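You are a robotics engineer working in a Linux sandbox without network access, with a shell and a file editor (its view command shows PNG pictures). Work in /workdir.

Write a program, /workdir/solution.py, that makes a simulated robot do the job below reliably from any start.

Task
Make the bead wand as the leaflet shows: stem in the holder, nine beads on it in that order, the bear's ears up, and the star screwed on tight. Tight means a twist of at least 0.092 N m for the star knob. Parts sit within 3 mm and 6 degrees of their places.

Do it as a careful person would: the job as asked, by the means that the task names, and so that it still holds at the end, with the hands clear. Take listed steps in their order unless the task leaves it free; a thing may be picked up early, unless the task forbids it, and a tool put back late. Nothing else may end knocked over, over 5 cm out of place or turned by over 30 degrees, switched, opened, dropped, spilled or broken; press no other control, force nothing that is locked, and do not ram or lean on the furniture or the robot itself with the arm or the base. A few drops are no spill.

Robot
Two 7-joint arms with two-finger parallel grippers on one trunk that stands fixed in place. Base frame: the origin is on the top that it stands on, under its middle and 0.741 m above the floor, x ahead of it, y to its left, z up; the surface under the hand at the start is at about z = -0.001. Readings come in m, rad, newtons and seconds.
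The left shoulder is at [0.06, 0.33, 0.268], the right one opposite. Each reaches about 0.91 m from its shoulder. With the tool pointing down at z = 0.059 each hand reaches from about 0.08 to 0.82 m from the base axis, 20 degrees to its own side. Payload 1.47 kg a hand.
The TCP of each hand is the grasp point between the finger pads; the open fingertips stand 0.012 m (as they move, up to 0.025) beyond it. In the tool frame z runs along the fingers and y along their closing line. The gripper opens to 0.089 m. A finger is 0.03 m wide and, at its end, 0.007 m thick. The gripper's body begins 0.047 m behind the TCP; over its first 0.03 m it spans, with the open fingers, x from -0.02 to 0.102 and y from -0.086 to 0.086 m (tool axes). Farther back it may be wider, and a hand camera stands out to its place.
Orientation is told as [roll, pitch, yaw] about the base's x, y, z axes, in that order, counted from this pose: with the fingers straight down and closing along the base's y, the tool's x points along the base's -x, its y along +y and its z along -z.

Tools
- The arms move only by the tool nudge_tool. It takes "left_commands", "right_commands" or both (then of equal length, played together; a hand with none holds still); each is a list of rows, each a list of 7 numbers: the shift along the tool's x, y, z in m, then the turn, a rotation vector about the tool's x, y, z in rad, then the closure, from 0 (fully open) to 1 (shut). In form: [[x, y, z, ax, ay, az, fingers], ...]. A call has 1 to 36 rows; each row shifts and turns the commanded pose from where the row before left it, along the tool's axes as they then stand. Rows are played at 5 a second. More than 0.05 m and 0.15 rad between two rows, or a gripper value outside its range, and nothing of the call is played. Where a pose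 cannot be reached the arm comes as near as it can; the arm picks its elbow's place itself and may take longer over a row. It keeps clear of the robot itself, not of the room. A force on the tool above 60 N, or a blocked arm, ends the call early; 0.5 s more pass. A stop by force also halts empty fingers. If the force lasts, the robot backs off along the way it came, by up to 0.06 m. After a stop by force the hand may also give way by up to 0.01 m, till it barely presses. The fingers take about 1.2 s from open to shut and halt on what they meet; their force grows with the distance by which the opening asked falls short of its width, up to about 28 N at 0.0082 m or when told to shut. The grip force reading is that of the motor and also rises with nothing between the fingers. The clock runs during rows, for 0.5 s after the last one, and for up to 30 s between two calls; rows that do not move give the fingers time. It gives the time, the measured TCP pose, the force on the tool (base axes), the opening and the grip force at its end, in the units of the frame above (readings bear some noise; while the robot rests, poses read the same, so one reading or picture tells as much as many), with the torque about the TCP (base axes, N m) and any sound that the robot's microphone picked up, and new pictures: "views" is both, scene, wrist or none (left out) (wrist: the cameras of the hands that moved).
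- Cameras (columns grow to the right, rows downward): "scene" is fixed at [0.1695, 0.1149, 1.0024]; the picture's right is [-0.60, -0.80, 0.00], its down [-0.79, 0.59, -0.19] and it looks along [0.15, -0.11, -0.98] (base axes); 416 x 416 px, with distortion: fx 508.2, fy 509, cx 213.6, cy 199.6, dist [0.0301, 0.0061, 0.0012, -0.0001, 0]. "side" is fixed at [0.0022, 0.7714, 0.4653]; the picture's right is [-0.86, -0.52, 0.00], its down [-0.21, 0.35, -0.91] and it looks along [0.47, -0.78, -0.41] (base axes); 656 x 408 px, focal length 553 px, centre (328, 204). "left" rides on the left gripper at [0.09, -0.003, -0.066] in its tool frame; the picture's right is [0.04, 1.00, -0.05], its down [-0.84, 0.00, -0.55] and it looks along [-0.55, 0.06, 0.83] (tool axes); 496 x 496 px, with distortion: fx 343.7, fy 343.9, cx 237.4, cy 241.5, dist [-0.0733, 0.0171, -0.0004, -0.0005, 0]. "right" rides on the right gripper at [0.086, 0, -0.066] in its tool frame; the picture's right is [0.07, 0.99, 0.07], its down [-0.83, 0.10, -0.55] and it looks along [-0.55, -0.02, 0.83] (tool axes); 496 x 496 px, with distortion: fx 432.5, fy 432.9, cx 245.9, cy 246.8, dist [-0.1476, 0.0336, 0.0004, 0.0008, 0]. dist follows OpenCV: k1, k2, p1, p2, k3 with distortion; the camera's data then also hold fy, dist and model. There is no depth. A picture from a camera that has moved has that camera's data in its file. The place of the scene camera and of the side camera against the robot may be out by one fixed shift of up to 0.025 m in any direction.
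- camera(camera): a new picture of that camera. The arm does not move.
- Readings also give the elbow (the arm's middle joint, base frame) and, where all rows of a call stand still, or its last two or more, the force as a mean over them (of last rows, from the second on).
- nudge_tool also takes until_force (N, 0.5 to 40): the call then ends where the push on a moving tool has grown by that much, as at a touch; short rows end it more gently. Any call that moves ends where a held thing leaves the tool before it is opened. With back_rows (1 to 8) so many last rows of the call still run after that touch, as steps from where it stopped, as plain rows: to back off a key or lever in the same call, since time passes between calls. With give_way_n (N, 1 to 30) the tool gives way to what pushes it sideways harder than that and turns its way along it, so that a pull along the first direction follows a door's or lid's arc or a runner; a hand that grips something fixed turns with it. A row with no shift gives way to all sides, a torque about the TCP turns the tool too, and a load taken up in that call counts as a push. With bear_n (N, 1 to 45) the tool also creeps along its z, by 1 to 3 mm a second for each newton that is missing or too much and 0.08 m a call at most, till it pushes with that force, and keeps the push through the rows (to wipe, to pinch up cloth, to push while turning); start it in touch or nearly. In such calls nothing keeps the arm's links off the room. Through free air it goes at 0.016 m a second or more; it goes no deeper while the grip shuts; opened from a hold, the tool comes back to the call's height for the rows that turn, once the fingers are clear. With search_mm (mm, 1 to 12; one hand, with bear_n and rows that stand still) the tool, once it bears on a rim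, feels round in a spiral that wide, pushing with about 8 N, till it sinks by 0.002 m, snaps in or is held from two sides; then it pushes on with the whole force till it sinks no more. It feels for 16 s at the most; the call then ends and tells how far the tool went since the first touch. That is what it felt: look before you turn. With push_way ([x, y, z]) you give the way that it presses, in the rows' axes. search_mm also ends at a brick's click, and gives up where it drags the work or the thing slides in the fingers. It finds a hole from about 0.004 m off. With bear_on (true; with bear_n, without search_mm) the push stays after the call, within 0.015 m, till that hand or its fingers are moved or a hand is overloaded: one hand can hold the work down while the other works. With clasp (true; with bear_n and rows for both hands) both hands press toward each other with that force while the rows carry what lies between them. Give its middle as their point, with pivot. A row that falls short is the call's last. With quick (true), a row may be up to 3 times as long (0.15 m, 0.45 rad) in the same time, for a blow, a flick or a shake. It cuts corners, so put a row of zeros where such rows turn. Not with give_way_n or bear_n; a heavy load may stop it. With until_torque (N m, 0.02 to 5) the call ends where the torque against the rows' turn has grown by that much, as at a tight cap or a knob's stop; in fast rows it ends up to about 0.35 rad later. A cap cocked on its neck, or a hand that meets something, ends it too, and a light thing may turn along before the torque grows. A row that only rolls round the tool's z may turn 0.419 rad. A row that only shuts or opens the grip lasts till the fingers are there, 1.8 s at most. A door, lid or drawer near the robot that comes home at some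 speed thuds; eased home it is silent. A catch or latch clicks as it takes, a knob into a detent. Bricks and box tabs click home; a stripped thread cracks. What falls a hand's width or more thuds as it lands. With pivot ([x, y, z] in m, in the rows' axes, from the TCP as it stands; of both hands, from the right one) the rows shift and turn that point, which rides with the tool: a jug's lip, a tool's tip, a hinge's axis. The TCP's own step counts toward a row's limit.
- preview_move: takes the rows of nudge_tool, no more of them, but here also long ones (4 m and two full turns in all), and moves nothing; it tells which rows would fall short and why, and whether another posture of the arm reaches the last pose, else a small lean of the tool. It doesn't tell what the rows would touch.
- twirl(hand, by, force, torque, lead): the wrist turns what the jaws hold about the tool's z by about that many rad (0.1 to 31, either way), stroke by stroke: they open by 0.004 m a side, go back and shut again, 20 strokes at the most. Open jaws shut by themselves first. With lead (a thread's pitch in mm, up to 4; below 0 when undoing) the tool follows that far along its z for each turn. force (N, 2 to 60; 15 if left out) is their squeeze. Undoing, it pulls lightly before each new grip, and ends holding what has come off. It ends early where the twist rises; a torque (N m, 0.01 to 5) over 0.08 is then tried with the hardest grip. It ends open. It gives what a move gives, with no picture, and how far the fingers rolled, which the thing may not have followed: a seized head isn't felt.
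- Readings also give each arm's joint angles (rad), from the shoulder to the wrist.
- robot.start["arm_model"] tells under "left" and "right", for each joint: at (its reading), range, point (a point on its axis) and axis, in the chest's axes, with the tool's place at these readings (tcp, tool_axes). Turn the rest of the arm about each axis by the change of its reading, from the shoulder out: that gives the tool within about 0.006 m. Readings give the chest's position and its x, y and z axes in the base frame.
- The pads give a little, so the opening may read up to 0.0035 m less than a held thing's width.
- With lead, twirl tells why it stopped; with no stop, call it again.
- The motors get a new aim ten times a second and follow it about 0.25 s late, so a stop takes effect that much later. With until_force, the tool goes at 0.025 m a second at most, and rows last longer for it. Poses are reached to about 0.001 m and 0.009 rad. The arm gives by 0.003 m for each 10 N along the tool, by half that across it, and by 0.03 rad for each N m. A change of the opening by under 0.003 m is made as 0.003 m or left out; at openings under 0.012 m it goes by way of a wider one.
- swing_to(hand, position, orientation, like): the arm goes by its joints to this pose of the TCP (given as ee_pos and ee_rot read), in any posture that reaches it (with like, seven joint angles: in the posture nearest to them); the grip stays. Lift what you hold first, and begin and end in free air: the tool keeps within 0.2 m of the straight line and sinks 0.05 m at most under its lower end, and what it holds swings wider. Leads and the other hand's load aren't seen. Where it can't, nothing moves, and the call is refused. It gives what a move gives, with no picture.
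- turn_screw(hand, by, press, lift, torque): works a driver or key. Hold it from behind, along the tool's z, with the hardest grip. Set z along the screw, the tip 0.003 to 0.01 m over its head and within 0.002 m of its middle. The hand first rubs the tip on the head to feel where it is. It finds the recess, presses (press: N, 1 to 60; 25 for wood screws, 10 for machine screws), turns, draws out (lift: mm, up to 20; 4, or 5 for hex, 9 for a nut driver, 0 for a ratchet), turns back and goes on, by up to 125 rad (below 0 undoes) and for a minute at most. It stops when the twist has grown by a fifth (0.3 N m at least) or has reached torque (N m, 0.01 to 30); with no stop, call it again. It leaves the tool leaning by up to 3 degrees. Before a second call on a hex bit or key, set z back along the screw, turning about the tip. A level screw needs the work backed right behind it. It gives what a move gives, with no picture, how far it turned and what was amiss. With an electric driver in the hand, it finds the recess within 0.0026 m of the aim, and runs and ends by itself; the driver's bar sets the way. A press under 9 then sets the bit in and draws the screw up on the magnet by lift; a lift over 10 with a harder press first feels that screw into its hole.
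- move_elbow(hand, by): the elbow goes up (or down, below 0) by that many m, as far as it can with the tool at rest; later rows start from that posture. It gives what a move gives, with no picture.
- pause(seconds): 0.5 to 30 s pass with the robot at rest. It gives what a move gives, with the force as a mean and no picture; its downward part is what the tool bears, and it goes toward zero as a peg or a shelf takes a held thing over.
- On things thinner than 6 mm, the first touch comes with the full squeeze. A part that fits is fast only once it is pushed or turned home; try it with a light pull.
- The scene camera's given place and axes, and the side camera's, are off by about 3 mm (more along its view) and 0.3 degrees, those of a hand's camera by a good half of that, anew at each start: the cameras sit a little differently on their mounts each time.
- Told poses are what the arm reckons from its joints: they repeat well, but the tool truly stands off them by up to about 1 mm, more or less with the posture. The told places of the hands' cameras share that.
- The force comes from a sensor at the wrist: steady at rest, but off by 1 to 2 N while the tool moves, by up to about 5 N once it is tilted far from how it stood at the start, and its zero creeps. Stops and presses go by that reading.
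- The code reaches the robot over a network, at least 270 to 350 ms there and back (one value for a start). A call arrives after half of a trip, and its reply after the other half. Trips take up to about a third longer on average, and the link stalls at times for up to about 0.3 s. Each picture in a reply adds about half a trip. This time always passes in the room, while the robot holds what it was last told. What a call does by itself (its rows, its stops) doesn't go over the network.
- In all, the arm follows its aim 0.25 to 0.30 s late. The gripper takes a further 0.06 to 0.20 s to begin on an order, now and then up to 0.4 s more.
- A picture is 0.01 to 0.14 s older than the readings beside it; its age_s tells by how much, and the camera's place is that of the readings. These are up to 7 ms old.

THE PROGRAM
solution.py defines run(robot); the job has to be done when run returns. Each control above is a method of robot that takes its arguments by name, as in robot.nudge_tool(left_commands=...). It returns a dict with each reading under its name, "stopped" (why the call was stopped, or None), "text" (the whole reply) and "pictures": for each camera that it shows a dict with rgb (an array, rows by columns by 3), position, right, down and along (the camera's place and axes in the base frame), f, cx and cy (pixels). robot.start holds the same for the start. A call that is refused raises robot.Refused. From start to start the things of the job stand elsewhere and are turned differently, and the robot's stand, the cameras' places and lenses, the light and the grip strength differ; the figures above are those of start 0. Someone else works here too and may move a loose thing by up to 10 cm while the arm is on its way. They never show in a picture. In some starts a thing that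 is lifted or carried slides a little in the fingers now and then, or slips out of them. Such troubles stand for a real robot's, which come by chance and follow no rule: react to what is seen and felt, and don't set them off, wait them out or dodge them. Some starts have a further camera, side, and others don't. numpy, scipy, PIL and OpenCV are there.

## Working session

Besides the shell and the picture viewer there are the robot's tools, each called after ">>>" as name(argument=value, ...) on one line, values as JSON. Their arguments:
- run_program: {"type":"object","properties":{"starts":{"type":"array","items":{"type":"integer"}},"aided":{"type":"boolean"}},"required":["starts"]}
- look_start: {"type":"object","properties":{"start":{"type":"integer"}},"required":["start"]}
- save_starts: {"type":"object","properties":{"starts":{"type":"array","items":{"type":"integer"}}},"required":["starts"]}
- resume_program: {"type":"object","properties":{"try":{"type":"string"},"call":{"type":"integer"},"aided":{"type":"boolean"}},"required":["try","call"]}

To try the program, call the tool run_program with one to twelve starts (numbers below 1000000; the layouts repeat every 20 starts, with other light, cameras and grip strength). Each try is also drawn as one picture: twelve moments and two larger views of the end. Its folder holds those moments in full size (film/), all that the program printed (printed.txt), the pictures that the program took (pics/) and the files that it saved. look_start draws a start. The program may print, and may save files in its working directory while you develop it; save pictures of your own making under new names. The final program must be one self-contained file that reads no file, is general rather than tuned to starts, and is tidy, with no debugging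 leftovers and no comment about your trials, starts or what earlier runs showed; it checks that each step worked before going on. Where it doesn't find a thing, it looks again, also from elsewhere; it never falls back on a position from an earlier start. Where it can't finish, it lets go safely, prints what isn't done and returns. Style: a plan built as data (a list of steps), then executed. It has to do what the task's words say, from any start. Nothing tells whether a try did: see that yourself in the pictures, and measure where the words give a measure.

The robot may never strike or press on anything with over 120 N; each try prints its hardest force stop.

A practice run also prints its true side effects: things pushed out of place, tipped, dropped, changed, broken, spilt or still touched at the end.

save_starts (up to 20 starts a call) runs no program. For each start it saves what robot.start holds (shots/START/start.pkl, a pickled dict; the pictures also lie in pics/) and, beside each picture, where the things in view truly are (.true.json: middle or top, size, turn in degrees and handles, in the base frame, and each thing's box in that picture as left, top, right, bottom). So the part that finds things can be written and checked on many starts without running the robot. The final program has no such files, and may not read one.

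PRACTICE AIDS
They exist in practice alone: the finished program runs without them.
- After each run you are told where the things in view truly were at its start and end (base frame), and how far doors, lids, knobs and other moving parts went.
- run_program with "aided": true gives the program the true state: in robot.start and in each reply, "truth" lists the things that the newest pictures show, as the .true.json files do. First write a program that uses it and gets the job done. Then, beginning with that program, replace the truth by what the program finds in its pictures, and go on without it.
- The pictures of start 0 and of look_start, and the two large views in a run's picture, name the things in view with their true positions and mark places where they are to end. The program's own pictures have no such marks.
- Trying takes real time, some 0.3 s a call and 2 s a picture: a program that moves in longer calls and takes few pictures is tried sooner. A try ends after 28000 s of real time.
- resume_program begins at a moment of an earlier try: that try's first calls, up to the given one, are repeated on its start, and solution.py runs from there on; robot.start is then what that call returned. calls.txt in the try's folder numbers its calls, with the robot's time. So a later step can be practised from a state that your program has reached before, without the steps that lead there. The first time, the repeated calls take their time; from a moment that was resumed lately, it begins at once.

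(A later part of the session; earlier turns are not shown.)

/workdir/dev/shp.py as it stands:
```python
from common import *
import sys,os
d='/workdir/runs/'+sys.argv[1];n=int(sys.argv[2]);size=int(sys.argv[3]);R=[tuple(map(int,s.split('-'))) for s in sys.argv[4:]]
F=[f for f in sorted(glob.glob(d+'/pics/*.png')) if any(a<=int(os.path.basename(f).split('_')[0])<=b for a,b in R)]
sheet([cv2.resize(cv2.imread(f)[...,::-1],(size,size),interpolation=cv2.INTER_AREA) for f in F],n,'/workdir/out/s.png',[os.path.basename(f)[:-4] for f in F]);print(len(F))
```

```bash
cd /workdir; cmp solution.py dev/final_v5.py && echo same; ls runs | tail -12; cd dev; python vf.py '048*'; cat ../runs/048_start186/printed.txt | tail -20; grep -n "left the tool" -B12 -A6 ../runs/048_start186/calls.txt | cut -c1-420
```

```text
same
047_start177
047_start182
048_start178
048_start179
048_start180
048_start181
048_start183
048_start184
048_start185
048_start186
048_start187
048_start188
thread bead 4: stopped in row 3 (left hand): the held thing left the tool; the commanded pose is now the measured one
thread bead 8: no pink part is to be seen
thread bead 8: no pink part is to be seen
thread bead 8: no pink part is to be seen
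thread bead 8: no pink part is to be seen
thread bead 8: no pink part is to be seen
thread bead 8: no pink part is to be seen
thread bead 8: no pink part is to be seen
thread bead 8: no pink part is to be seen
thread bead 8: no pink part is to be seen
thread bead 8: no pink part is to be seen
thread bead 8: no pink part is to be seen
thread bead 8: no pink part is to be seen
Not done: thread bead 8; thread bead 9; start the star on its thread; screw the star tight; take the hands away
```

View /workdir/out/s.png

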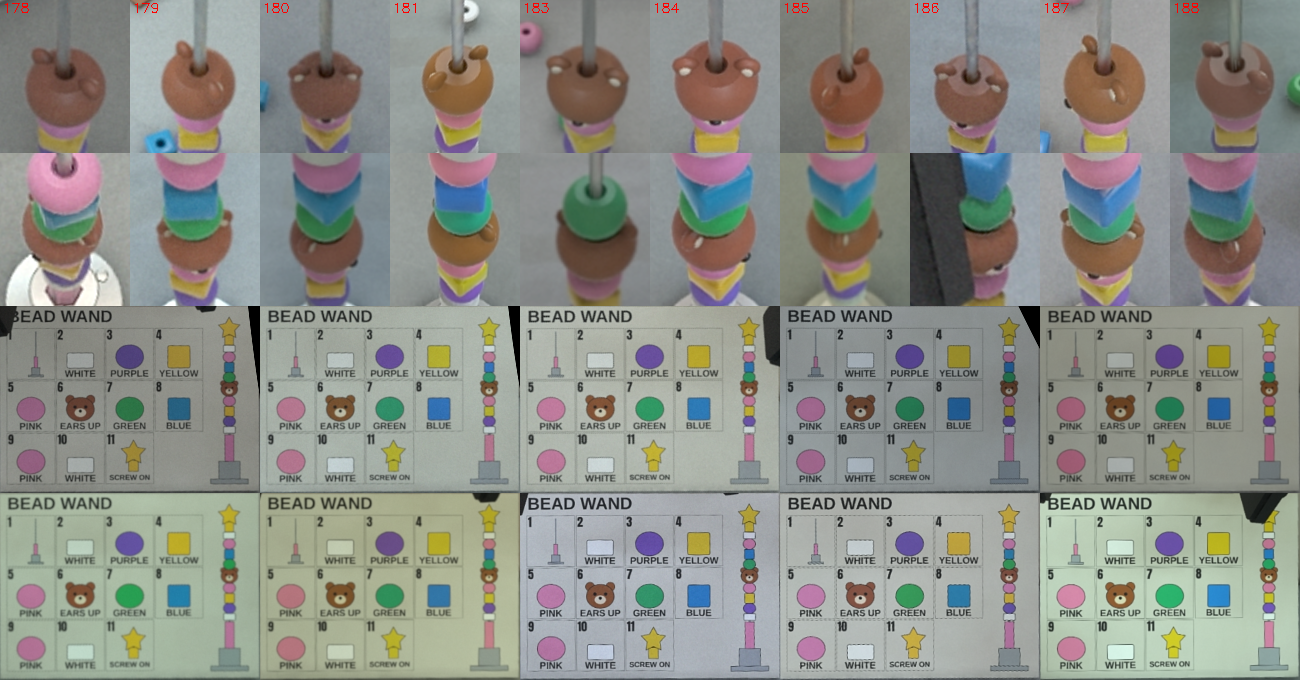

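View /workdir/runs/048_start186/film.png

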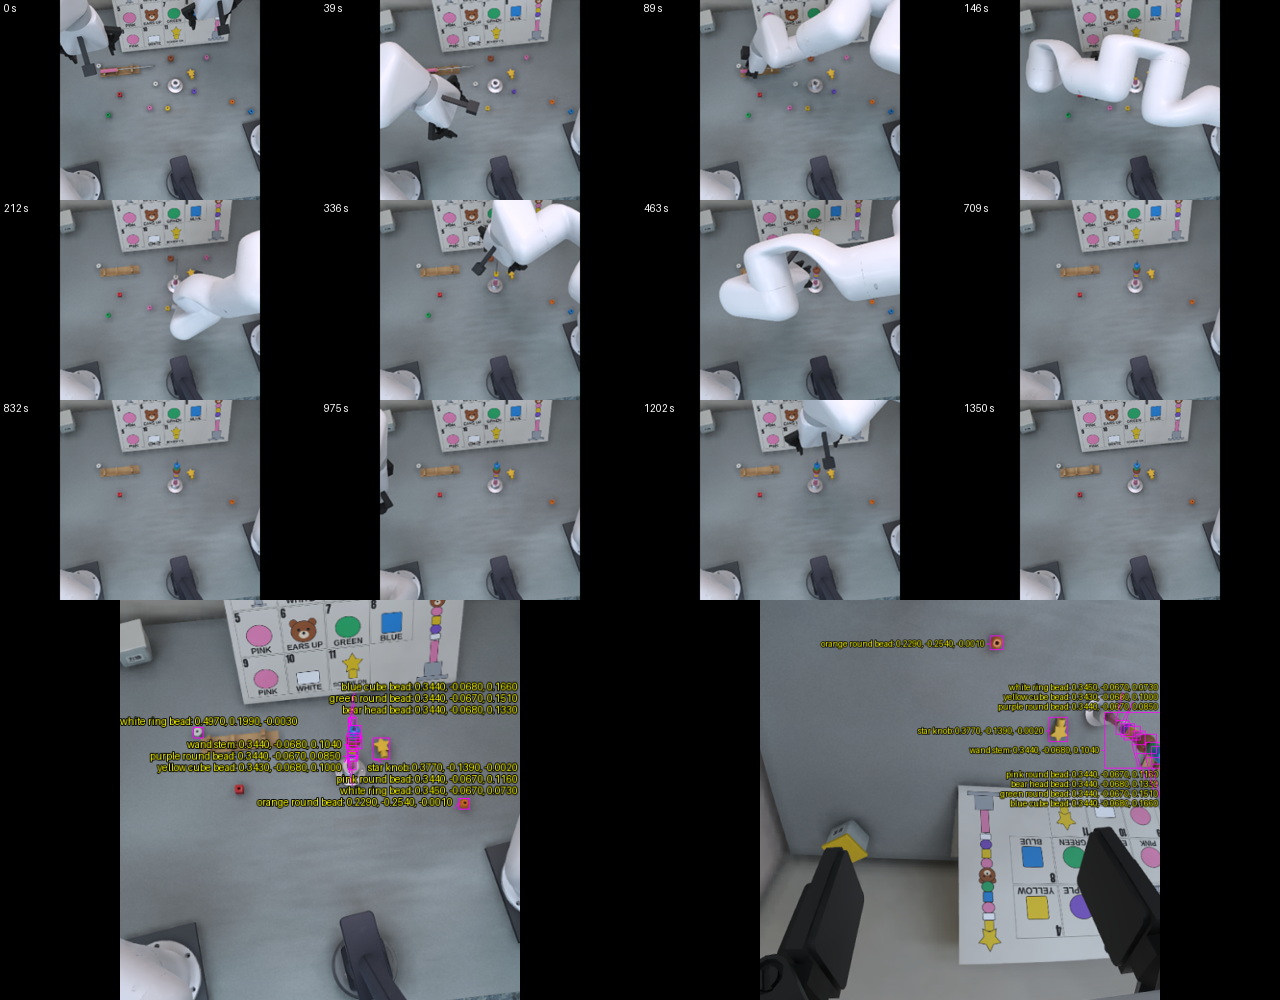

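```bash
cd /workdir; wc -l runs/048_start186/calls.txt; awk '{print}' runs/048_start186/calls.txt | sed -n 100,175p | cut -c1-260; ls runs/048_start186/pics | grep png | sed -n 40,100p | tr '\n' ' '
```

```text
646 runs/048_start186/calls.txt
100 208.3 s nudge_tool
101 211.9 s nudge_tool
102 213.7 s nudge_tool
103 215.0 s nudge_tool
104 216.3 s nudge_tool
105 216.7 s camera
106 218.8 s swing_to
107 220.0 s nudge_tool
108 220.4 s camera
109 222.1 s nudge_tool
110 222.5 s camera
111 224.0 s nudge_tool
112 228.1 s nudge_tool
113 234.7 s nudge_tool
114 236.4 s nudge_tool
115 238.9 s nudge_tool
116 241.3 s nudge_tool
117 243.6 s swing_to
118 244.0 s camera
119 246.8 s swing_to
120 247.2 s camera
121 252.3 s swing_to
122 253.9 s swing_to
123 256.0 s nudge_tool
124 258.2 s swing_to
125 260.4 s swing_to
126 260.7 s camera
127 262.2 s nudge_tool
128 265.7 s nudge_tool
129 267.2 s nudge_tool
130 268.6 s nudge_tool
131 270.0 s nudge_tool
132 270.3 s camera
133 273.0 s swing_to
134 274.4 s swing_to
135 275.6 s nudge_tool
136 276.0 s camera
137 277.7 s nudge_tool
138 278.0 s camera
139 279.5 s nudge_tool
140 283.6 s nudge_tool
141 289.6 s nudge_tool
142 290.9 s nudge_tool
143 293.3 s nudge_tool
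144 295.7 s nudge_tool
145 298.2 s swing_to
146 298.6 s camera
147 302.7 s swing_to
148 303.0 s camera
149 306.4 s nudge_tool
150 308.1 s swing_to
151 308.4 s camera
152 309.9 s nudge_tool
153 313.4 s nudge_tool
154 315.2 s nudge_tool
155 316.5 s nudge_tool
156 317.8 s nudge_tool
157 318.2 s camera
158 320.6 s swing_to
159 321.7 s nudge_tool
160 322.1 s camera
161 323.7 s nudge_tool
162 324.9 s nudge_tool
163 326.7 s nudge_tool
164 329.7 s swing_to
165 335.8 s swing_to
166 336.1 s camera
167 339.2 s swing_to
168 339.5 s camera
169 342.7 s nudge_tool
170 345.8 s swing_to
171 346.1 s camera
172 347.8 s nudge_tool
173 351.3 s nudge_tool
174 353.0 s nudge_tool
175 354.4 s nudge_tool
148_right.png 155_left.png 162_left.png 166_left.png 168_left.png 177_left.png 180_left.png 183_left.png 190_left.png 193_left.png 200_right.png 202_right.png 205_right.png 212_right.png 215_right.png 217_right.png 226_right.png 229_right.png 233_right.png 235_right.png 238_right.png 244_right.png 248_right.png 250_right.png 259_right.png 261_right.png 264_right.png 270_right.png 274_right.png 276_right.png 284_right.png 287_right.png 292_left.png 298_left.png 302_left.png 304_left.png 312_left.png 314_left.png 317_left.png 319_left.png 321_left.png 324_right.png 326_right.png 328_right.png 331_right.png 334_left.png 336_left.png 339_right.png 341_right.png 344_right.png 346_right.png 348_right.png 350_right.png 353_left.png 355_left.png 358_right.png 360_right.png 363_right.png 365_right.png 368_left.png 370_left.png 
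```

```bash
cd /workdir; wc -l src/*.py; cat src/30_motion.py
```

```text
   127 src/10_base.py
   134 src/20_arm.py
   362 src/30_motion.py
   197 src/40_picture.py
   524 src/50_parts.py
   339 src/60_bench.py
   515 src/70_job.py
    77 src/80_plan.py
  2275 total
# ------------------------------------------------------------------------------------------------
# Obstacles and motion
# ------------------------------------------------------------------------------------------------

JOINT_WEIGHTS = np.array([1.0, 1.2, 0.9, 1.0, 0.5, 0.6, 0.3])
TIGHTEST = 0.007         # how much of its room to spare a hand gives up where there is no other way


@dataclass
class Solid:
    """A convex body bounded by planes."""
    normals: np.ndarray
    points: np.ndarray

    def distance(self, points):
        normals = unit(self.normals)
        return (points @ normals.T - (normals * self.points).sum(1)).max(-1)


@dataclass
class Capsule:
    start: np.ndarray
    end: np.ndarray
    radius: float

    def distance(self, points):
        along, offset = np.subtract(self.end, self.start), points - np.asarray(self.start)
        share = np.clip(offset @ along / max(along @ along, 1e-12), 0, 1)
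        return norm(offset - share[..., None] * along) - self.radius


@dataclass
class Post:
    """An upright cylinder, given by the middle of its top."""
    top: np.ndarray
    radius: float

    def distance(self, points):
        out, above = norm(level(points - self.top)) - self.radius, points[..., 2] - self.top[2]
        return np.hypot(np.maximum(out, 0), np.maximum(above, 0)) + np.minimum(np.maximum(out, above), 0)


def box(frame, low, high):
    return Solid(np.vstack([-frame.R.T, frame.R.T]), frame.out([low] * 3 + [high] * 3))


def gaps(first, second):
    """The least distance between two sets of balls, for each posture."""
    a, b = first[..., :3], second[..., :3]
    square = (a * a).sum(-1)[..., None] + (b * b).sum(-1)[:, None] - 2 * a @ b.transpose(0, 2, 1)
    return (np.sqrt(np.maximum(square, 0)) - first[:, :, None, 3] - second[:, None, :, 3]).min((1, 2))


class Room:
    """What the arms have to keep clear of: the table, large things, and small things by name."""

    def __init__(self, shoulders):
        self.table = 0.0
        self.large = {}
        self.small = {}
        self.trunk = [Capsule((0, 0, 0.12), (-0.16, 0, 0.74), 0.025), Post(UP * 0.06, 0.056), Post(UP * 0.1, 0.04),
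                      box(Pose(np.zeros(3), np.eye(3)), (-0.13, -0.028, 0.087), (0.075, 0.028, 0.11)),
                      Capsule((-0.16, 0, 0.78), (-0.08, 0, 0.92), 0.09)]
        self.columns = [Capsule(level(at), at, 0.05) for at in shoulders]
        self.columns += [Post(level(at) + UP * 0.025, 0.066) for at in shoulders]
        # The robot itself keeps its hands out of a ball round the foot of each arm.
        self.guards = [Capsule(middle, middle, 0.083) for middle in level(shoulders) + (0.005, 0, 0.071)]

    @staticmethod
    def gap(balls, things):
        result = np.full(len(balls), 1.0)
        for thing in things:
            result = np.minimum(result, (thing.distance(balls[..., :3]) - balls[..., 3]).min(1))
        return result

    def height(self, balls):
        return (balls[..., 2] - balls[..., 3]).min(1) - self.table

    def things(self, but=()):
        return [*self.large.values(), *self.trunk, *self.columns,
                *(thing for name, thing in self.small.items() if name not in but)]

    def hand_slack(self, hand, fingers):
        """Room to spare round a hand in free air."""
        balls = np.hstack([hand, fingers])
        return np.minimum(self.gap(balls, self.things()), self.height(balls)) - 0.015

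    def work_slack(self, hand, fingers, working_on):
        """Room to spare round a hand at work on some things; its fingers may come close to all others."""
        others = self.things(working_on)
        return np.min([2 * (self.gap(hand, others) - 0.006), 2 * (self.height(hand) - 0.006),
                       15 * self.gap(hand, self.things()), 3 * (self.gap(fingers, others) - 0.001),
                       self.gap(np.hstack([hand, fingers]), self.guards)], 0)


@dataclass
class Way:
    """One way for a hand to do something: its poses in turn, of which the first lies in free air."""
    hand: str
    poses: list
    opening: float
    cost: float = 0.0
    note: object = None
    posture: np.ndarray = None

    def resembles(self, other):
        apart = self.poses[-1].inverse() @ other.poses[-1]
        return self.hand == other.hand and norm(apart.p) < 0.02 and norm(turn_vector(apart.R)) < 0.45


class Body:
    """The robot: its readings, and moves that keep clear of the room. One arm rests while the other works."""

    def __init__(self, robot):
        self.robot = robot
        self.reading = dict(robot.start)
        chest = Pose(np.array(self.reading["chest position"]), np.array(self.reading["chest axes"]).T)
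        self.arms = {hand: Arm(self.reading["arm_model"][hand], chest) for hand in HANDS}
        self.room = Room([arm.shoulder for arm in self.arms.values()])
        self.aim = {hand: self.pose(hand) for hand in HANDS}
        self.closure = {hand: 0.0 for hand in HANDS}
        self.load = {hand: np.zeros((0, 4)) for hand in HANDS}
        self.rest = {hand: self.posture(hand) for hand in HANDS}
        self.way, self.failed = None, []
        self.chance = np.random.default_rng(0)

    def pose(self, hand):
        axes = Rotation.from_euler("xyz", self.reading[hand + "_ee_rot"]).as_matrix() @ FINGERS_DOWN
        return Pose(np.array(self.reading[hand + "_ee_pos"]), axes)

    def posture(self, hand):
        return np.array(self.reading[hand + "_joint angles"])

    def opening(self, hand):
        return float(np.clip(self.reading[hand + "_opening"], 0, FULL_OPENING))

    def shape(self, hand, postures, opening):
        return self.arms[hand].shape(postures, hand_balls(opening), self.tips(hand, opening))

    def arm_slack(self, hand, postures, opening, other_posture):
        """Room to spare round the arm's links, and between the hand and the robot's own parts."""
        *links, palm, fingers = self.shape(hand, postures, opening)
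        idle = np.hstack(self.shape(OTHER[hand], other_posture, self.opening(OTHER[hand])))
        moving, outer, gripper = np.hstack(links[1:]), np.hstack(links[3:]), np.hstack([palm, fingers[:, ::3]])
        room = self.room
        return np.min([room.gap(moving, room.large.values()) - 0.025,
                       room.gap(moving, room.trunk) - 0.02,
                       room.gap(outer, [*room.small.values(), *room.columns]) - 0.012,
                       room.height(moving) - 0.02,
                       gaps(np.hstack([moving, gripper]), idle) - 0.03,
                       gaps(np.hstack([*links[4:], gripper]), np.hstack(links[:2])) - 0.012,
                       gaps(gripper, np.hstack(links[2:5])) - 0.012], 0)

    def tips(self, hand, opening):
        return np.vstack([self.load[hand], finger_balls(opening)])

    def slack(self, hand, postures):
        """Room to spare on the way through free air: for the arm, and for the hand."""
        opening = self.opening(hand)
        *_, palm, fingers = self.shape(hand, postures, opening)
        return np.column_stack([self.arm_slack(hand, postures, opening, self.posture(OTHER[hand])),
                                self.room.hand_slack(palm, fingers)])

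    def seeds(self, hand, places, axes):
        """A likely posture for each pose, from which to look for the true one."""
        arm, count = self.arms[hand], len(places)
        wrist = places - 0.25 * axes[:, :, 2] - arm.shoulder
        toward = np.arctan2(wrist[:, 1], wrist[:, 0]) * arm.axes[0, 2]
        swivel = self.chance.normal(0, 0.6, count)
        q = np.column_stack([toward - swivel, np.zeros(count), swivel, np.full(count, 2.1),
                             self.chance.normal(0, 0.9, count), np.full(count, 1.0), np.zeros(count)])
        has = arm.tool_at(arm.frames(q))[1]
        roll = turn_vector(has.transpose(0, 2, 1) @ axes)[:, 2] * np.sign(arm.axes[6] @ arm.tool.R[:, 2])
        q[:, 6] = wrap(roll + self.chance.normal(0, 0.5, count))
        return q

    def weigh(self, ways, working_on=None):
        """Those ways that an arm can go, each with its best posture, the best first."""
        ways, good = sorted(ways, key=lambda way: way.cost), []
        for first in range(0, len(ways), 64):
            if len(good) >= 4 and ways[first].cost > good[0].cost:
                break
            for way in ways[first:first + 64]:
                way.cost += self.hand_cost(way, working_on) + 4 * sum(map(way.resembles, self.failed))
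            for hand in HANDS:
                own = [way for way in ways[first:first + 64] if way.hand == hand and np.isfinite(way.cost)]
                good += self.with_postures(hand, own) if own else []
            good.sort(key=lambda way: way.cost)
        return good

    def hand_cost(self, way, working_on):
        def placed(balls, poses):
            return np.array([np.column_stack([pose.out(balls[:, :3]), balls[:, 3]]) for pose in poses])

        palm = placed(hand_balls(way.opening), way.poses)
        free = self.room.hand_slack(palm[:1], placed(self.tips(way.hand, way.opening), way.poses[:1]))[0]
        spare = free
        if working_on is not None and free > -TIGHTEST:
            spare = self.room.work_slack(palm, placed(finger_balls(way.opening), way.poses), working_on).min()
        lack = max(0.0, -free, -spare) / TIGHTEST
        return np.inf if lack >= 1 else 3 * max(0.0, 1 - spare / 0.02) + 25 * np.sqrt(lack)

    def with_postures(self, hand, ways):
        arm, now, tries = self.arms[hand], self.posture(hand), max(12, 240 // len(ways))
        owner = np.repeat(np.arange(len(ways)), tries)
        places = np.array([[pose.p for pose in way.poses] for way in ways])
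        axes = np.array([[pose.R for pose in way.poses] for way in ways])
        q = self.seeds(hand, places[owner, 0], axes[owner, 0])
        q[::tries] = now
        first, strain = None, np.zeros(len(q))
        for step in range(places.shape[1]):
            before = q
            q, kept = arm.solve(places[owner, step], axes[owner, step], q)
            first = q if step == 0 else first
            if step:
                kept &= np.abs(q - before)[:, :6].max(1) < 1.0
            if not kept.any():
                return []
            spare = np.full(len(q), -1.0)
            spare[kept] = self.arm_slack(hand, q[kept], ways[0].opening, self.rest[OTHER[hand]])
            to_limit = np.minimum(q - arm.limits[:, 0], arm.limits[:, 1] - q).min(1)
            strain = np.maximum(strain, 2 * np.maximum(0, 1 - spare / 0.025) + 2 * np.maximum(0, 1 - to_limit / 0.35)
                                + np.maximum(0, 1 - np.abs(q[:, 5]) / 0.3) + 3 * np.maximum(0, 0.9 - q[:, 3])
                                + np.maximum(0, np.abs(q[:, 2]) - 1.0) + np.maximum(0, -0.9 - q[:, 1]))
            q, first, strain, owner = (values[spare >= 0] for values in (q, first, strain, owner))
            if not len(q):
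                return []
        cost = strain + 0.25 * norm((first - now) * JOINT_WEIGHTS)
        result = []
        for index in np.unique(owner):
            best = np.argmin(np.where(owner == index, cost, np.inf))
            ways[index].cost += cost[best]
            ways[index].posture = first[best]
            result.append(ways[index])
        return result

    def route(self, hand, goal):
        """Postures that lead to the goal with nothing in the way, or None."""
        arm, start = self.arms[hand], self.posture(hand)
        lack = np.minimum(self.slack(hand, [start, goal]), 0)

        def free(a, b):
            """Where the start or the goal lacks room, the way may lack some too, but only near there."""
            postures = np.linspace(a, b, int(norm((b - a) * JOINT_WEIGHTS) / 0.02) + 2)
            near = np.clip(1.2 - norm((postures[:, None] - [start, goal]) * JOINT_WEIGHTS) / 0.6, 0, 1)
            return np.all(self.slack(hand, postures) >= (near[..., None] * lack).min(1) - 0.002)

        if free(start, goal):
            return [goal]
        for spread in (0.25, 0.5, 0.9):
            nodes = start + (goal - start) * np.clip(self.chance.uniform(-0.3, 1.3, (300, 1)), 0, 1)
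            nodes = np.clip(nodes + self.chance.normal(0, spread, nodes.shape) * self.chance.uniform(0.3, 1, (300, 1)),
                            arm.limits[:, 0] + 0.15, arm.limits[:, 1] - 0.15)
            nodes = np.vstack([start, nodes[self.slack(hand, nodes).min(1) > 0.01][:90], goal])
            length = norm((nodes[:, None] - nodes) * JOINT_WEIGHTS) + 0.3
            came, gone = {0: None}, {0: 0.0}
            for _ in range(250):
                reached = list(gone)
                score = np.array([gone[i] for i in reached])[:, None] + length[reached] + 1.3 * length[:, -1]
                score[:, reached] = np.inf
                row, to = np.unravel_index(np.argmin(score), score.shape)
                at = reached[row]
                if not free(nodes[at], nodes[to]):
                    length[at, to] += 3.0
                    continue
                came[to], gone[to] = at, gone[at] + length[at, to]
                if to == len(nodes) - 1:
                    path = []
                    while to:
                        path, to = [nodes[to], *path], came[to]
                    return path
        return None

    def swing(self, hand, goal, splits=3):
        """Goes straight to a posture, in shorter legs where the tool would stray too far for one."""
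        arm, start = self.arms[hand], self.posture(hand)
        track = arm.tool_at(arm.frames(np.linspace(start, goal, 15)))[0]
        strays = (norm(track - np.linspace(track[0], track[-1], 15)).max() > 0.15
                  or track[:, 2].min() < min(track[0, 2], track[-1, 2]) - 0.035)
        if not (strays and splits):
            pose = arm.pose(goal)
            angles = Rotation.from_matrix(pose.R @ FINGERS_DOWN).as_euler("xyz")
            try:
                self.reading.update(self.robot.swing_to(hand=hand, position=pose.p.tolist(),
                                                        orientation=angles.tolist(), like=goal.tolist()))
                self.aim[hand] = self.pose(hand) if self.reading["stopped"] else pose
                return self.went_through()
            except self.robot.Refused:
                if not splits:
                    return False
        return self.swing(hand, (start + goal) / 2, splits - 1) and self.swing(hand, goal, splits - 1)

    def went_through(self):
        if self.reading["stopped"]:
            raise Trouble(self.reading["stopped"])
        return True

    def travel(self, hand, goal):
        path = self.route(hand, goal)
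        return bool(path) and all(self.swing(hand, posture) for posture in path)

    def choose_rests(self):
        for hand, arm in self.arms.items():
            places = [arm.shoulder + (ahead, 0, up) for ahead in (0.2, 0.26) for up in (0.08, 0.14)]
            ways = [Way(hand, [Pose(place, attitude(0))], FULL_OPENING, 10 * place[0]) for place in places]
            self.rest[hand] = next((way.posture for way in self.weigh(ways)), self.rest[hand])

    def park(self, hand):
        if np.abs(self.posture(hand) - self.rest[hand]).max() > 0.1 and not self.travel(hand, self.rest[hand]):
            raise Trouble(f"no free way for the {hand} arm to its resting place")

    def begin(self, ways, what, working_on=None, suits=None):
        """Picks the best of the ways that suit, and brings its hand to that way's first pose."""
        for way in itertools.islice(filter(suits, self.weigh(ways, working_on)), 6):
            self.park(OTHER[way.hand])
            if not len(self.load[way.hand]) and abs(way.opening - self.opening(way.hand)) > 0.002:
                self.grip(way.hand, way.opening)
            self.way = way
            if self.travel(way.hand, way.posture):
                return way
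        raise Trouble(f"no free way to {what}")

    def shun_way(self):
        """Makes ways like the one last begun a later choice."""
        self.failed += filter(None, [self.way])
        self.way = None

    def play(self, hand, rows, **options):
        rows = [[*map(float, row), self.closure[hand]] for row in rows]
        self.reading.update(self.robot.nudge_tool(**{hand + "_commands": rows}, **options))
        for row in rows:
            self.aim[hand] = self.aim[hand] @ Pose(np.array(row[:3]), turn(row[3:6]))
        if self.reading["stopped"] or "bear_n" in options:
            self.aim[hand] = self.pose(hand)
        return self.reading["stopped"]

    def glide(self, hand, goal, step=0.02, spin=0.1, **options):
        """Moves the tool along a straight line; tells why it stopped early, if it did."""
        start = self.aim[hand]
        change = start.inverse() @ goal
        angle = turn_vector(change.R)
        count = int(max(norm(change.p) / step, norm(angle) / spin)) + 1
        rows = [[*(turn(-angle * i / count) @ change.p / count), *(angle / count)] for i in range(count)]
        for first in range(0, count, 36):
            if self.play(hand, rows[first:first + 36], **options):
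                break
        return self.reading["stopped"]

    def move(self, hand, goal, step=0.02):
        for bound in (0.003, 0.005):
            self.glide(hand, goal, step)
            self.went_through()
            if norm(self.pose(hand).p - goal.p) < bound:
                return
            self.aim[hand] = self.pose(hand)
        raise Trouble("the arm fell short of its aim")

    def grip(self, hand, opening):
        self.closure[hand] = float(np.clip(1 - opening / FULL_OPENING, 0, 1))
        self.play(hand, [np.zeros(6)])
```

```bash
cd /workdir; sed -n 1,420p src/70_job.py
```

```text
# ------------------------------------------------------------------------------------------------
# The work
# ------------------------------------------------------------------------------------------------

BEAD_LEAN = 0.8          # the camera looks down the bead's hole, and the rod has most room
LEANS = (1.1, 1.0, 0.9, 0.8, 0.7, 0.6, 0.5, 0.35, 0.2, 0.0, -0.2, -0.44, -0.58)
ELBOW_ROOM = 0.012       # by how much the fingers open wider than what they take
DETOUR = 20.0            # cost of a grasp after which the thing has to be put down again
STAR_GRIP = 0.009        # how far below the standing star's middle the fingers end
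STAR_WIDTH = 1.9 * STAR_RADIUS
STAR_CROSSWISE = (0.31 * STAR_RADIUS, STAR_WIDTH)  # grips on the lying star: where along its axis, and how wide
STAR_LENGTHWISE = ((STAR_RADIUS - STAR_CENTRE) / 2, STAR_RADIUS + STAR_CENTRE)
TIGHT_TWIST = 0.092      # N m
AIMED_TWIST = 0.14
BINDING_TWIST = 0.065
SOCKET_PLAY = 0.12       # how far the stem turns freely in its socket, either way from the middle
SWAY = 0.002             # well within the play that the socket leaves to the rod's tip
WAND = ("holder", "stack", "rod", "star")


def pinch(centre, axes, floor, width):
    """The pose with these axes in which the pads hold a point, with the fingers' lowest corner at `floor`."""
    rise, depth = axes[2, 0] + 1e-9, centre[2] - floor
    x = -np.sign(rise) * max(0.0, FINGER_HALF_WIDTH - (depth + 0.0015) / (2 * abs(rise)))
    corner_x, corner_z = -np.sign(rise) * (FINGER_HALF_WIDTH - FINGER_CORNER), fingertip(width) - FINGER_CORNER
    z = corner_z - (FINGER_CORNER - depth - rise * (corner_x - x)) / axes[2, 2]
    return pose_with((x, 0, z), centre, axes)


def from_above(pose):
    return [pose.shifted(UP * height) for height in (0.05, 0.025, 0.0)]


def upright_lean(axis):
    """The lean of the tool at which a direction, given in the tool's axes, points up."""
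    return np.arctan2(axis[0], -axis[2])


def lean_to_put_down(shape, lean, axis):
    """The lean at which a thing taken at `lean` is put down aside: the bear as upright as the table allows."""
    leans = [other for other in LEANS if other >= -0.2] if shape is BEAR and lean > 0.3 else [lean]
    return min(leans, key=lambda other: abs(wrap(other - upright_lean(axis))))


@dataclass
class Held:
    """A thing in a hand: its frame in the tool's axes, its width there, and the way it was taken by."""
    hand: str
    thing: Thing
    hold: Pose
    width: float
    way: Way


class Job:
    """The steps of the job. Each leaves the hands in free air, whether it works or not."""

    def __init__(self, robot):
        self.body = Body(robot)
        self.bench = Bench(self.body)
        self.room = self.body.room
        self.order = []
        self.held = None
        self.table_felt = False

    def read_leaflet(self):
        self.order = self.bench.read_leaflet()

    def clear_hands(self):
        for hand in HANDS:
            self.body.park(hand)

    # Handling of any part

    def feel(self, hand, goal, force=3.0, step=0.0015):
        """Moves gently toward a pose, and tells how far above it the hand ended."""
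        self.body.glide(hand, goal, step, until_force=force)
        return self.body.pose(hand).p[2] - goal.p[2]

    def close_on(self, way, thing, width, balls):
        """Shuts the fingers on a thing of about this width, whose bulk is given by balls in its own axes."""
        body, hand = self.body, way.hand
        body.grip(hand, 0)
        if abs(body.opening(hand) - width) > 0.004:
            body.grip(hand, way.opening)
            raise Trouble(f"the fingers didn't close on the {thing.kind} part")
        hold = body.pose(hand).inverse() @ thing.frame
        self.held = Held(hand, thing, Pose(hold.p * (1, 0, 1), hold.R), body.opening(hand), way)
        body.load[hand] = np.column_stack([hold.out(balls[:, :3]), balls[:, 3]])

    def check_grip(self):
        if self.body.opening(self.held.hand) < self.held.width - 0.004:
            raise Trouble(f"the {self.held.thing.kind} part has slipped out of the fingers")

    def release(self):
        held, self.held = self.held, None
        self.body.load[held.hand] = np.zeros((0, 4))
        self.body.grip(held.hand, held.way.opening)

    def still_holds(self):
        """Whether a part is in the fingers; fingers that have lost theirs are opened."""
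        if self.held:
            self.body.grip(self.held.hand, 0)
            if self.body.opening(self.held.hand) < 0.003:
                self.release()
        return self.held is not None

    def set_down(self, way):
        """Lowers the held thing from the way's first pose till it rests, and lets go of it."""
        free, near, down = way.poses
        try:
            self.body.move(way.hand, near)
            self.feel(way.hand, down.shifted(-UP * 0.003), 2.0, 0.0012)
            self.release()
            self.body.move(way.hand, near)
        finally:
            self.body.glide(way.hand, free)

    def let_go(self):
        """Puts what is still in the fingers back where it came from, or else on whatever is below."""
        held, body = self.held, self.body
        if not self.still_holds():
            return
        with contextlib.suppress(Trouble):
            way = body.begin([Way(held.hand, held.way.poses, held.width)], "put it back", REST)
            if self.still_holds():
                self.set_down(way)
                if held.thing.kind != "stem":
                    self.bench.add(held.thing)
        if self.still_holds():
            here = body.aim[held.hand]
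            self.feel(held.hand, here.shifted(UP * (self.room.table - here.p[2])), 2.0, 0.002)
            self.release()
            body.glide(held.hand, here)

    def pinches(self, thing):
        """The poses in which the pads would hold a bead or the star as it lies, each with its width between them."""
        shape, scale, floor = thing.shape, self.bench.scale, self.room.table + 0.0012
        centre, width, leans = thing.place, 2 * shape.half_width * scale, LEANS
        if abs(thing.axis[2]) > 0.95:
            yaws = bearing(thing.frame.R[:, 0]) + bearings({CUBE: 4, STAR: 2}.get(shape, 24))
            grips = [(yaw, centre, width) for yaw in yaws]
            if shape is STAR:
                floor, leans = centre[2] - STAR_GRIP * scale, [0.0]
        elif shape is STAR:
            grips = [(bearing(thing.axis) + yaw, thing.frame.out(UP * at * scale), span * scale)
                     for yaw, (at, span) in zip(bearings(4), [STAR_CROSSWISE, STAR_LENGTHWISE] * 2)]
        else:
            points = thing.frame.out(np.vstack(shape.parts) * scale)
            grips = [(yaw, centre, np.ptp(points @ heading(yaw + np.pi / 2)))
                     for yaw in bearing(thing.axis) + bearings(12 if shape in (ROUND, BEAR) else 4)]
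        for (yaw, centre, width), lean in itertools.product(grips, leans):
            yield pinch(centre, attitude(yaw, lean), floor, width), width

    def grasps(self, thing):
        """The ways to take a bead or the star; each notes the effort that it leaves to be made."""
        ways = []
        for grasp, width in self.pinches(thing):
            axis = thing.axis @ grasp.R
            later, lean = upright_lean(axis), upright_lean(grasp.R[2])
            if thing.shape is STAR:
                effort, direct = 0.0, -0.75 < later < 1.15
            else:
                later = wrap(later - BEAD_LEAN, 2 * np.pi if thing.shape is BEAR else np.pi)
                effort, direct = 8 * abs(later), -0.65 < later < 0.47
            if abs(axis[1]) > 0.15 or not direct:
                tilt = abs(wrap(lean_to_put_down(thing.shape, lean, axis) - upright_lean(axis))) + 2 * abs(axis[1])
                effort = DETOUR + abs(lean - 0.3) + 5 * tilt * (thing.shape is BEAR)
            back = np.cross(grasp.R[:, 1], UP)
            approaches = [(0.02 * (lean > 0.4), 0.025), (0.06 * np.sin(lean), 0.025), (0.08 * np.sin(lean), 0.009)]
            for hand, (rank, (behind, above)) in itertools.product(HANDS, enumerate(approaches)):
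                poses = [grasp.shifted(UP * 0.045 + back * behind), grasp.shifted(UP * above), grasp]
                ways.append(Way(hand, poses, width + ELBOW_ROOM, effort + 2 * rank, effort))
        return ways

    def take(self, thing):
        body, bench, kind = self.body, self.bench, thing.kind
        way = body.begin(self.grasps(thing), f"the {kind} part", [thing])
        seen = bench.confirm(bench.shoot(way.hand), thing)
        near, grasp = (seen.frame @ thing.frame.inverse() @ pose for pose in way.poses[1:])
        try:
            body.move(way.hand, near)
            if not self.table_felt:
                seen = self.feel_table(way.hand, grasp, seen)
            elif self.feel(way.hand, grasp, 3.0, 0.002) > 0.003:
                raise Trouble(f"the fingers met something beside the {kind} part")
            self.close_on(way, seen, way.opening - ELBOW_ROOM, np.array([[0, 0, 0, seen.shape.reach * bench.scale]]))
            del self.room.small[thing]
        finally:
            body.glide(way.hand, near)
            body.glide(way.hand, way.poses[0])
        self.check_grip()
        return self.held

    def feel_table(self, hand, grasp, thing):
        """Lets the fingertips touch the table beside a thing, and corrects the height of both."""
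        higher = self.feel(hand, grasp.shifted(-UP * 0.006), 2.5, 0.0012) - 0.006 + 0.0012
        if higher > 0.004:
            raise Trouble(f"the fingers met something beside the {thing.kind} part")
        self.table_felt = True
        self.room.table += higher
        return thing.at(thing.frame.shifted(UP * higher))

    def free_places(self, near):
        grid = itertools.product(np.arange(-0.24, 0.2, 0.02), np.arange(-0.4, 0.41, 0.02), [0])
        places = self.bench.frame.out(list(grid))
        places[:, 2] = self.room.table
        room = self.room
        small = np.min([thing.distance(places) for thing in room.things()], 0)
        tall = np.min([thing.distance(places) for thing in [*room.things(room.small), self.bench.whole_wand]], 0)
        merit = np.minimum(small, 0.08) + np.minimum(tall, 0.16) - 0.1 * norm(places - near)
        merit[(small < 0.04) | (places[:, 0] < 0.15)] = -np.inf
        for _ in range(5):
            if np.isfinite(merit.max()):
                best = places[merit.argmax()]
                yield best
                merit[norm(places - best) < 0.07] = -np.inf

    def best_grasps(self, thing, effort=np.inf):
        """The costs of the ways to take a thing with less than this effort left, once the whole wand stands."""
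        self.room.small["whole wand"] = self.bench.whole_wand
        ways = self.body.weigh([way for way in self.grasps(thing) if way.note < effort], [thing])
        del self.room.small["whole wand"]
        return [way.cost - way.note for way in ways]

    def turn_over(self, held):
        """Puts the held thing down at a free place: upright if the hand can turn it so, else as it lay."""
        shape, scale = held.thing.shape, self.bench.scale
        lean = lean_to_put_down(shape, upright_lean(held.way.poses[0].R[2]), held.hold.R[:, 2])
        if shape is STAR and held.way.note < DETOUR:
            lean = upright_lean(held.hold.R[:, 2])
        ways = []
        for (rank, place), yaw in itertools.product(enumerate(self.free_places(held.thing.place)), bearings(12)):
            axes = attitude(yaw, lean) @ held.hold.R
            frame = Pose(place - UP * scale * (np.vstack(shape.parts) @ axes[2]).min(), axes)
            down = frame @ held.hold.inverse()
            ways.append(Way(held.hand, from_above(down), held.width, 0.5 * rank, held.thing.at(frame)))
        less = max(DETOUR, held.way.note - 2)
        way = self.body.begin(ways, "a free place", [], lambda way: len(self.best_grasps(way.note, less)) > 1)
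        self.set_down(way)
        self.bench.add(way.note)

    def make_room(self):
        """Moves aside the parts that lie so near the holder that the wand would bar the way to them."""
        bench = self.bench
        for rough in bench.things:
            if rough.kind in (*self.order, "star") and norm(rough.place - bench.frame.p) < 0.11:
                thing = bench.find(rough.kind, rough.place)
                if min(self.best_grasps(thing), default=np.inf) > 15:
                    self.turn_over(self.take(thing))

    def take_ready(self, kind):
        """Takes a part so that it can go on the rod, putting it down in between where one grasp won't do."""
        for _ in range(4):
            held = self.take(self.bench.find(kind))
            if held.thing.upright if kind == "star" else held.way.note < DETOUR:
                return held
            self.turn_over(held)
        raise Trouble(f"the {kind} part can't be turned upright")

    # The stem

    def take_stem(self):
        body, bench, scale = self.body, self.bench, self.bench.scale
        thing = bench.find_stem()
        at = thing.frame.out(UP * 0.043 * scale)
        at[2] = max(at[2] - 0.005, self.room.table + FINGER_CORNER + 0.001)
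        corner = (FINGER_HALF_WIDTH - FINGER_CORNER, 0, fingertip(0.014) - FINGER_CORNER)
        ways = []
        for hand, lean in itertools.product(HANDS, (-0.44, -0.36, -0.28)):
            grasp = pose_with(corner, at, attitude(bearing(-thing.axis), lean))
            ways.append(Way(hand, from_above(grasp), 0.03, 10 * (lean + 0.44), grasp.inverse() @ thing.frame))
        way = body.begin(ways, "the stem", REST, lambda way: body.weigh(self.ways_to_holder(way.hand, way.note), WAND))
        seen, found = fit_stem([bench.shoot(way.hand)], thing.frame, thing.hue, scale)
        if found < 0.55 or norm(seen.p - thing.place) > 0.008:
            raise Trouble("the stem is no longer where it was")
        seen = seen.shifted(thing.axis * (thing.axis @ (thing.place - seen.p)))
        near, grasp = (seen @ thing.frame.inverse() @ pose for pose in way.poses[1:])
        try:
            body.move(way.hand, near)
            if self.feel(way.hand, grasp, 3.0, 0.002) > 0.004:
                raise Trouble("the fingers met something beside the stem")
            self.close_on(way, thing.at(seen), 1.9 * HANDLE_RADIUS * scale,
                          chain(0 * UP, UP * STEM_LENGTH * scale, 0.006, 20))
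            bench.stem = None
        finally:
            body.glide(way.hand, grasp.shifted(UP * 0.07))
        return self.held

    def measure_held_stem(self):
        held, scale = self.held, self.bench.scale
        self.check_grip()
        along = unit(held.hold.R[:, 2] * (1, 0, 1))
        by_flats = self.body.opening(held.hand) < 1.83 * HANDLE_RADIUS * scale
        axes = np.column_stack([EY, np.cross(along, EY), along])
        held.hold = Pose(held.hold.p, axes @ turn(UP * by_flats * np.pi / 6))
        hold, found = fit_held_stem(self.bench.shoot(held.hand), held.hold, held.thing.hue, scale)
        if found < 0.5:
            raise Trouble("the stem sits badly in the fingers")
        held.hold = hold

    def ways_to_holder(self, hand, hold):
        """One way for each of the six turns in which the stem fits the socket."""
        ways = []
        for angle in bearings(6):
            mouth = self.bench.socket @ Pose(np.zeros(3), turn(UP * angle))
            pose = mouth @ hold.inverse()
            poses = [pose.shifted(UP * 0.03), pose.shifted(-UP * 0.014), pose.shifted(-0.06 * pose.R[:, 2])]
            ways.append(Way(hand, poses, 2 * HANDLE_RADIUS * self.bench.scale, note=mouth))
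        return ways

    def seat_stem(self):
        body, held = self.body, self.take_stem()
        self.measure_held_stem()
        way = body.begin(self.ways_to_holder(held.hand, held.hold), "the holder", WAND)
        try:
            self.insert_stem(way.note)
        except Trouble:
            body.glide(held.hand, way.poses[0])
            raise
        self.release()
        try:
            body.move(held.hand, body.aim[held.hand].shifted(UP * 0.012))
            body.grip(held.hand, 0)
            self.feel(held.hand, body.aim[held.hand].shifted(-UP * 0.014), 8.0, 0.001)
        finally:
            body.grip(held.hand, 0.04)
            body.glide(held.hand, way.poses[-1])

    def insert_stem(self, mouth):
        body, held = self.body, self.held
        for twist in (0.0, 0.0, 0.1, -0.1):
            self.measure_held_stem()
            pose = mouth.turned(UP * twist, mouth.p) @ held.hold.inverse()
            deep = pose.shifted(-UP * 0.014)
            body.move(held.hand, pose.shifted(UP * 0.01))
            if self.feel(held.hand, deep, 4.0) > 0.003 and self.feel(held.hand, deep, 7.0) > 0.003:
                self.check_grip()
                body.play(held.hand, [np.zeros(6)] * 2, bear_n=6, search_mm=4, push_way=(-pose.R[2]).tolist())
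            off = body.pose(held.hand).p - deep.p
            if off[2] < 0.003 and norm(level(off)) < 0.007:
                return
            body.move(held.hand, body.aim[held.hand].shifted(UP * (0.04 - off[2])))
        raise Trouble("the stem doesn't go into the holder")

    # The beads

    def measure_held(self, picture):
        held = self.held
        self.check_grip()
        fit = fit_held_star if held.thing.shape is STAR else fit_held_bead
        hold = fit(picture, held.thing, held.hold, self.bench.scale)
        if hold is None:
            raise Trouble(f"the {held.thing.kind} part has shifted in the fingers")
        held.hold = hold

    def on_tip(self, tip, yaw):
        """The tool's pose when the held thing stands upright on the rod's tip."""
        frame = Pose(tip + UP * self.held.thing.shape.foot * self.bench.scale, turn(UP * yaw))
        return frame @ self.held.hold.inverse()

    def bring_to_rod(self, depth, later_poses):
        """Puts the held thing's hole over the rod, up to this deep, and gives the pose where it entered."""
        body, bench, held = self.body, self.bench, self.held
        self.measure_held(bench.shoot(held.hand))
        ways = []
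        for yaw in bearings(16):
            pose = self.on_tip(bench.tip, yaw)
            back = -unit(level(pose.R[:, 0]))
            poses = [pose.shifted(0.07 * back + 0.025 * UP), pose.shifted(0.03 * back + 0.015 * UP)]
            ways.append(Way(held.hand, poses + later_poses(pose), held.width, note=yaw))
        way = body.begin(ways, "the rod", WAND)
        for offset in [np.zeros(3)] * 2 + list(0.002 * heading(bearings(4))):
            pictures = []
            for pose in way.poses[:2]:
                body.move(held.hand, pose)
                pictures.append(bench.shoot(held.hand))
            self.measure_held(pictures[-1])
            entry = self.on_tip(bench.measure_tip(pictures) + offset, way.note)
            body.move(held.hand, entry.shifted(UP * 0.01))
            short_by = self.feel(held.hand, entry.shifted(-UP * depth), 2.5)
            is_on = self.wand_follows(held.hand) if held.thing.shape is STAR else short_by < 0.006
            if is_on:
                return entry
            body.move(held.hand, entry.shifted(UP * 0.02))
        raise Trouble(f"the {held.thing.kind} part doesn't go on the rod")

    def travel_on_rod(self):
        """How far the hand can lower the bead: to just above the stack, or till the tip nears the gripper."""
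        held = self.held
        depths = np.arange(0, self.bench.tip[2] - self.bench.stack.top[2] - 0.003, 0.001)
        tip = held.hold.out(UP * (depths[:, None] - held.thing.shape.foot * self.bench.scale))
        balls = hand_balls(held.width)
        free = (norm(tip[:, None] - balls[:, :3]) - balls[:, 3]).min(1) > 0.006
        return depths[np.cumprod(free).astype(bool)].max(initial=0.0)

    def thread_bead(self, number):
        held = self.take_ready(self.order[number])
        if held.thing.shape is not BEAR and abs(wrap(upright_lean(held.hold.R[:, 2]) - BEAD_LEAN)) > np.pi / 2:
            held.hold = held.hold @ UPSIDE_DOWN
        entry = self.bring_to_rod(0.013, lambda pose: [pose.shifted(-UP * self.travel_on_rod())])
        try:
            self.feel(held.hand, entry.shifted(-UP * self.travel_on_rod()), 4.0, 0.004)
            self.release()
        finally:
            self.body.glide(held.hand, entry.shifted(UP * 0.02))

    def bead_sits(self, number):
        return self.bench.bead_sits(self.order[number])

    def note_bead(self, number):
        self.bench.note_bead(self.order[number])

    # The star

    def stroke(self, pose):
        """The poses of a half turn of the star."""
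        return [pose.turned(-UP * angle, self.bench.tip) for angle in np.linspace(0, np.pi, 5)]

    def roll(self, hand, angle, rows, **options):
```

```bash
cd /workdir/dev; python shp.py 048_start186 4 360 148-193
```

```text
10
```

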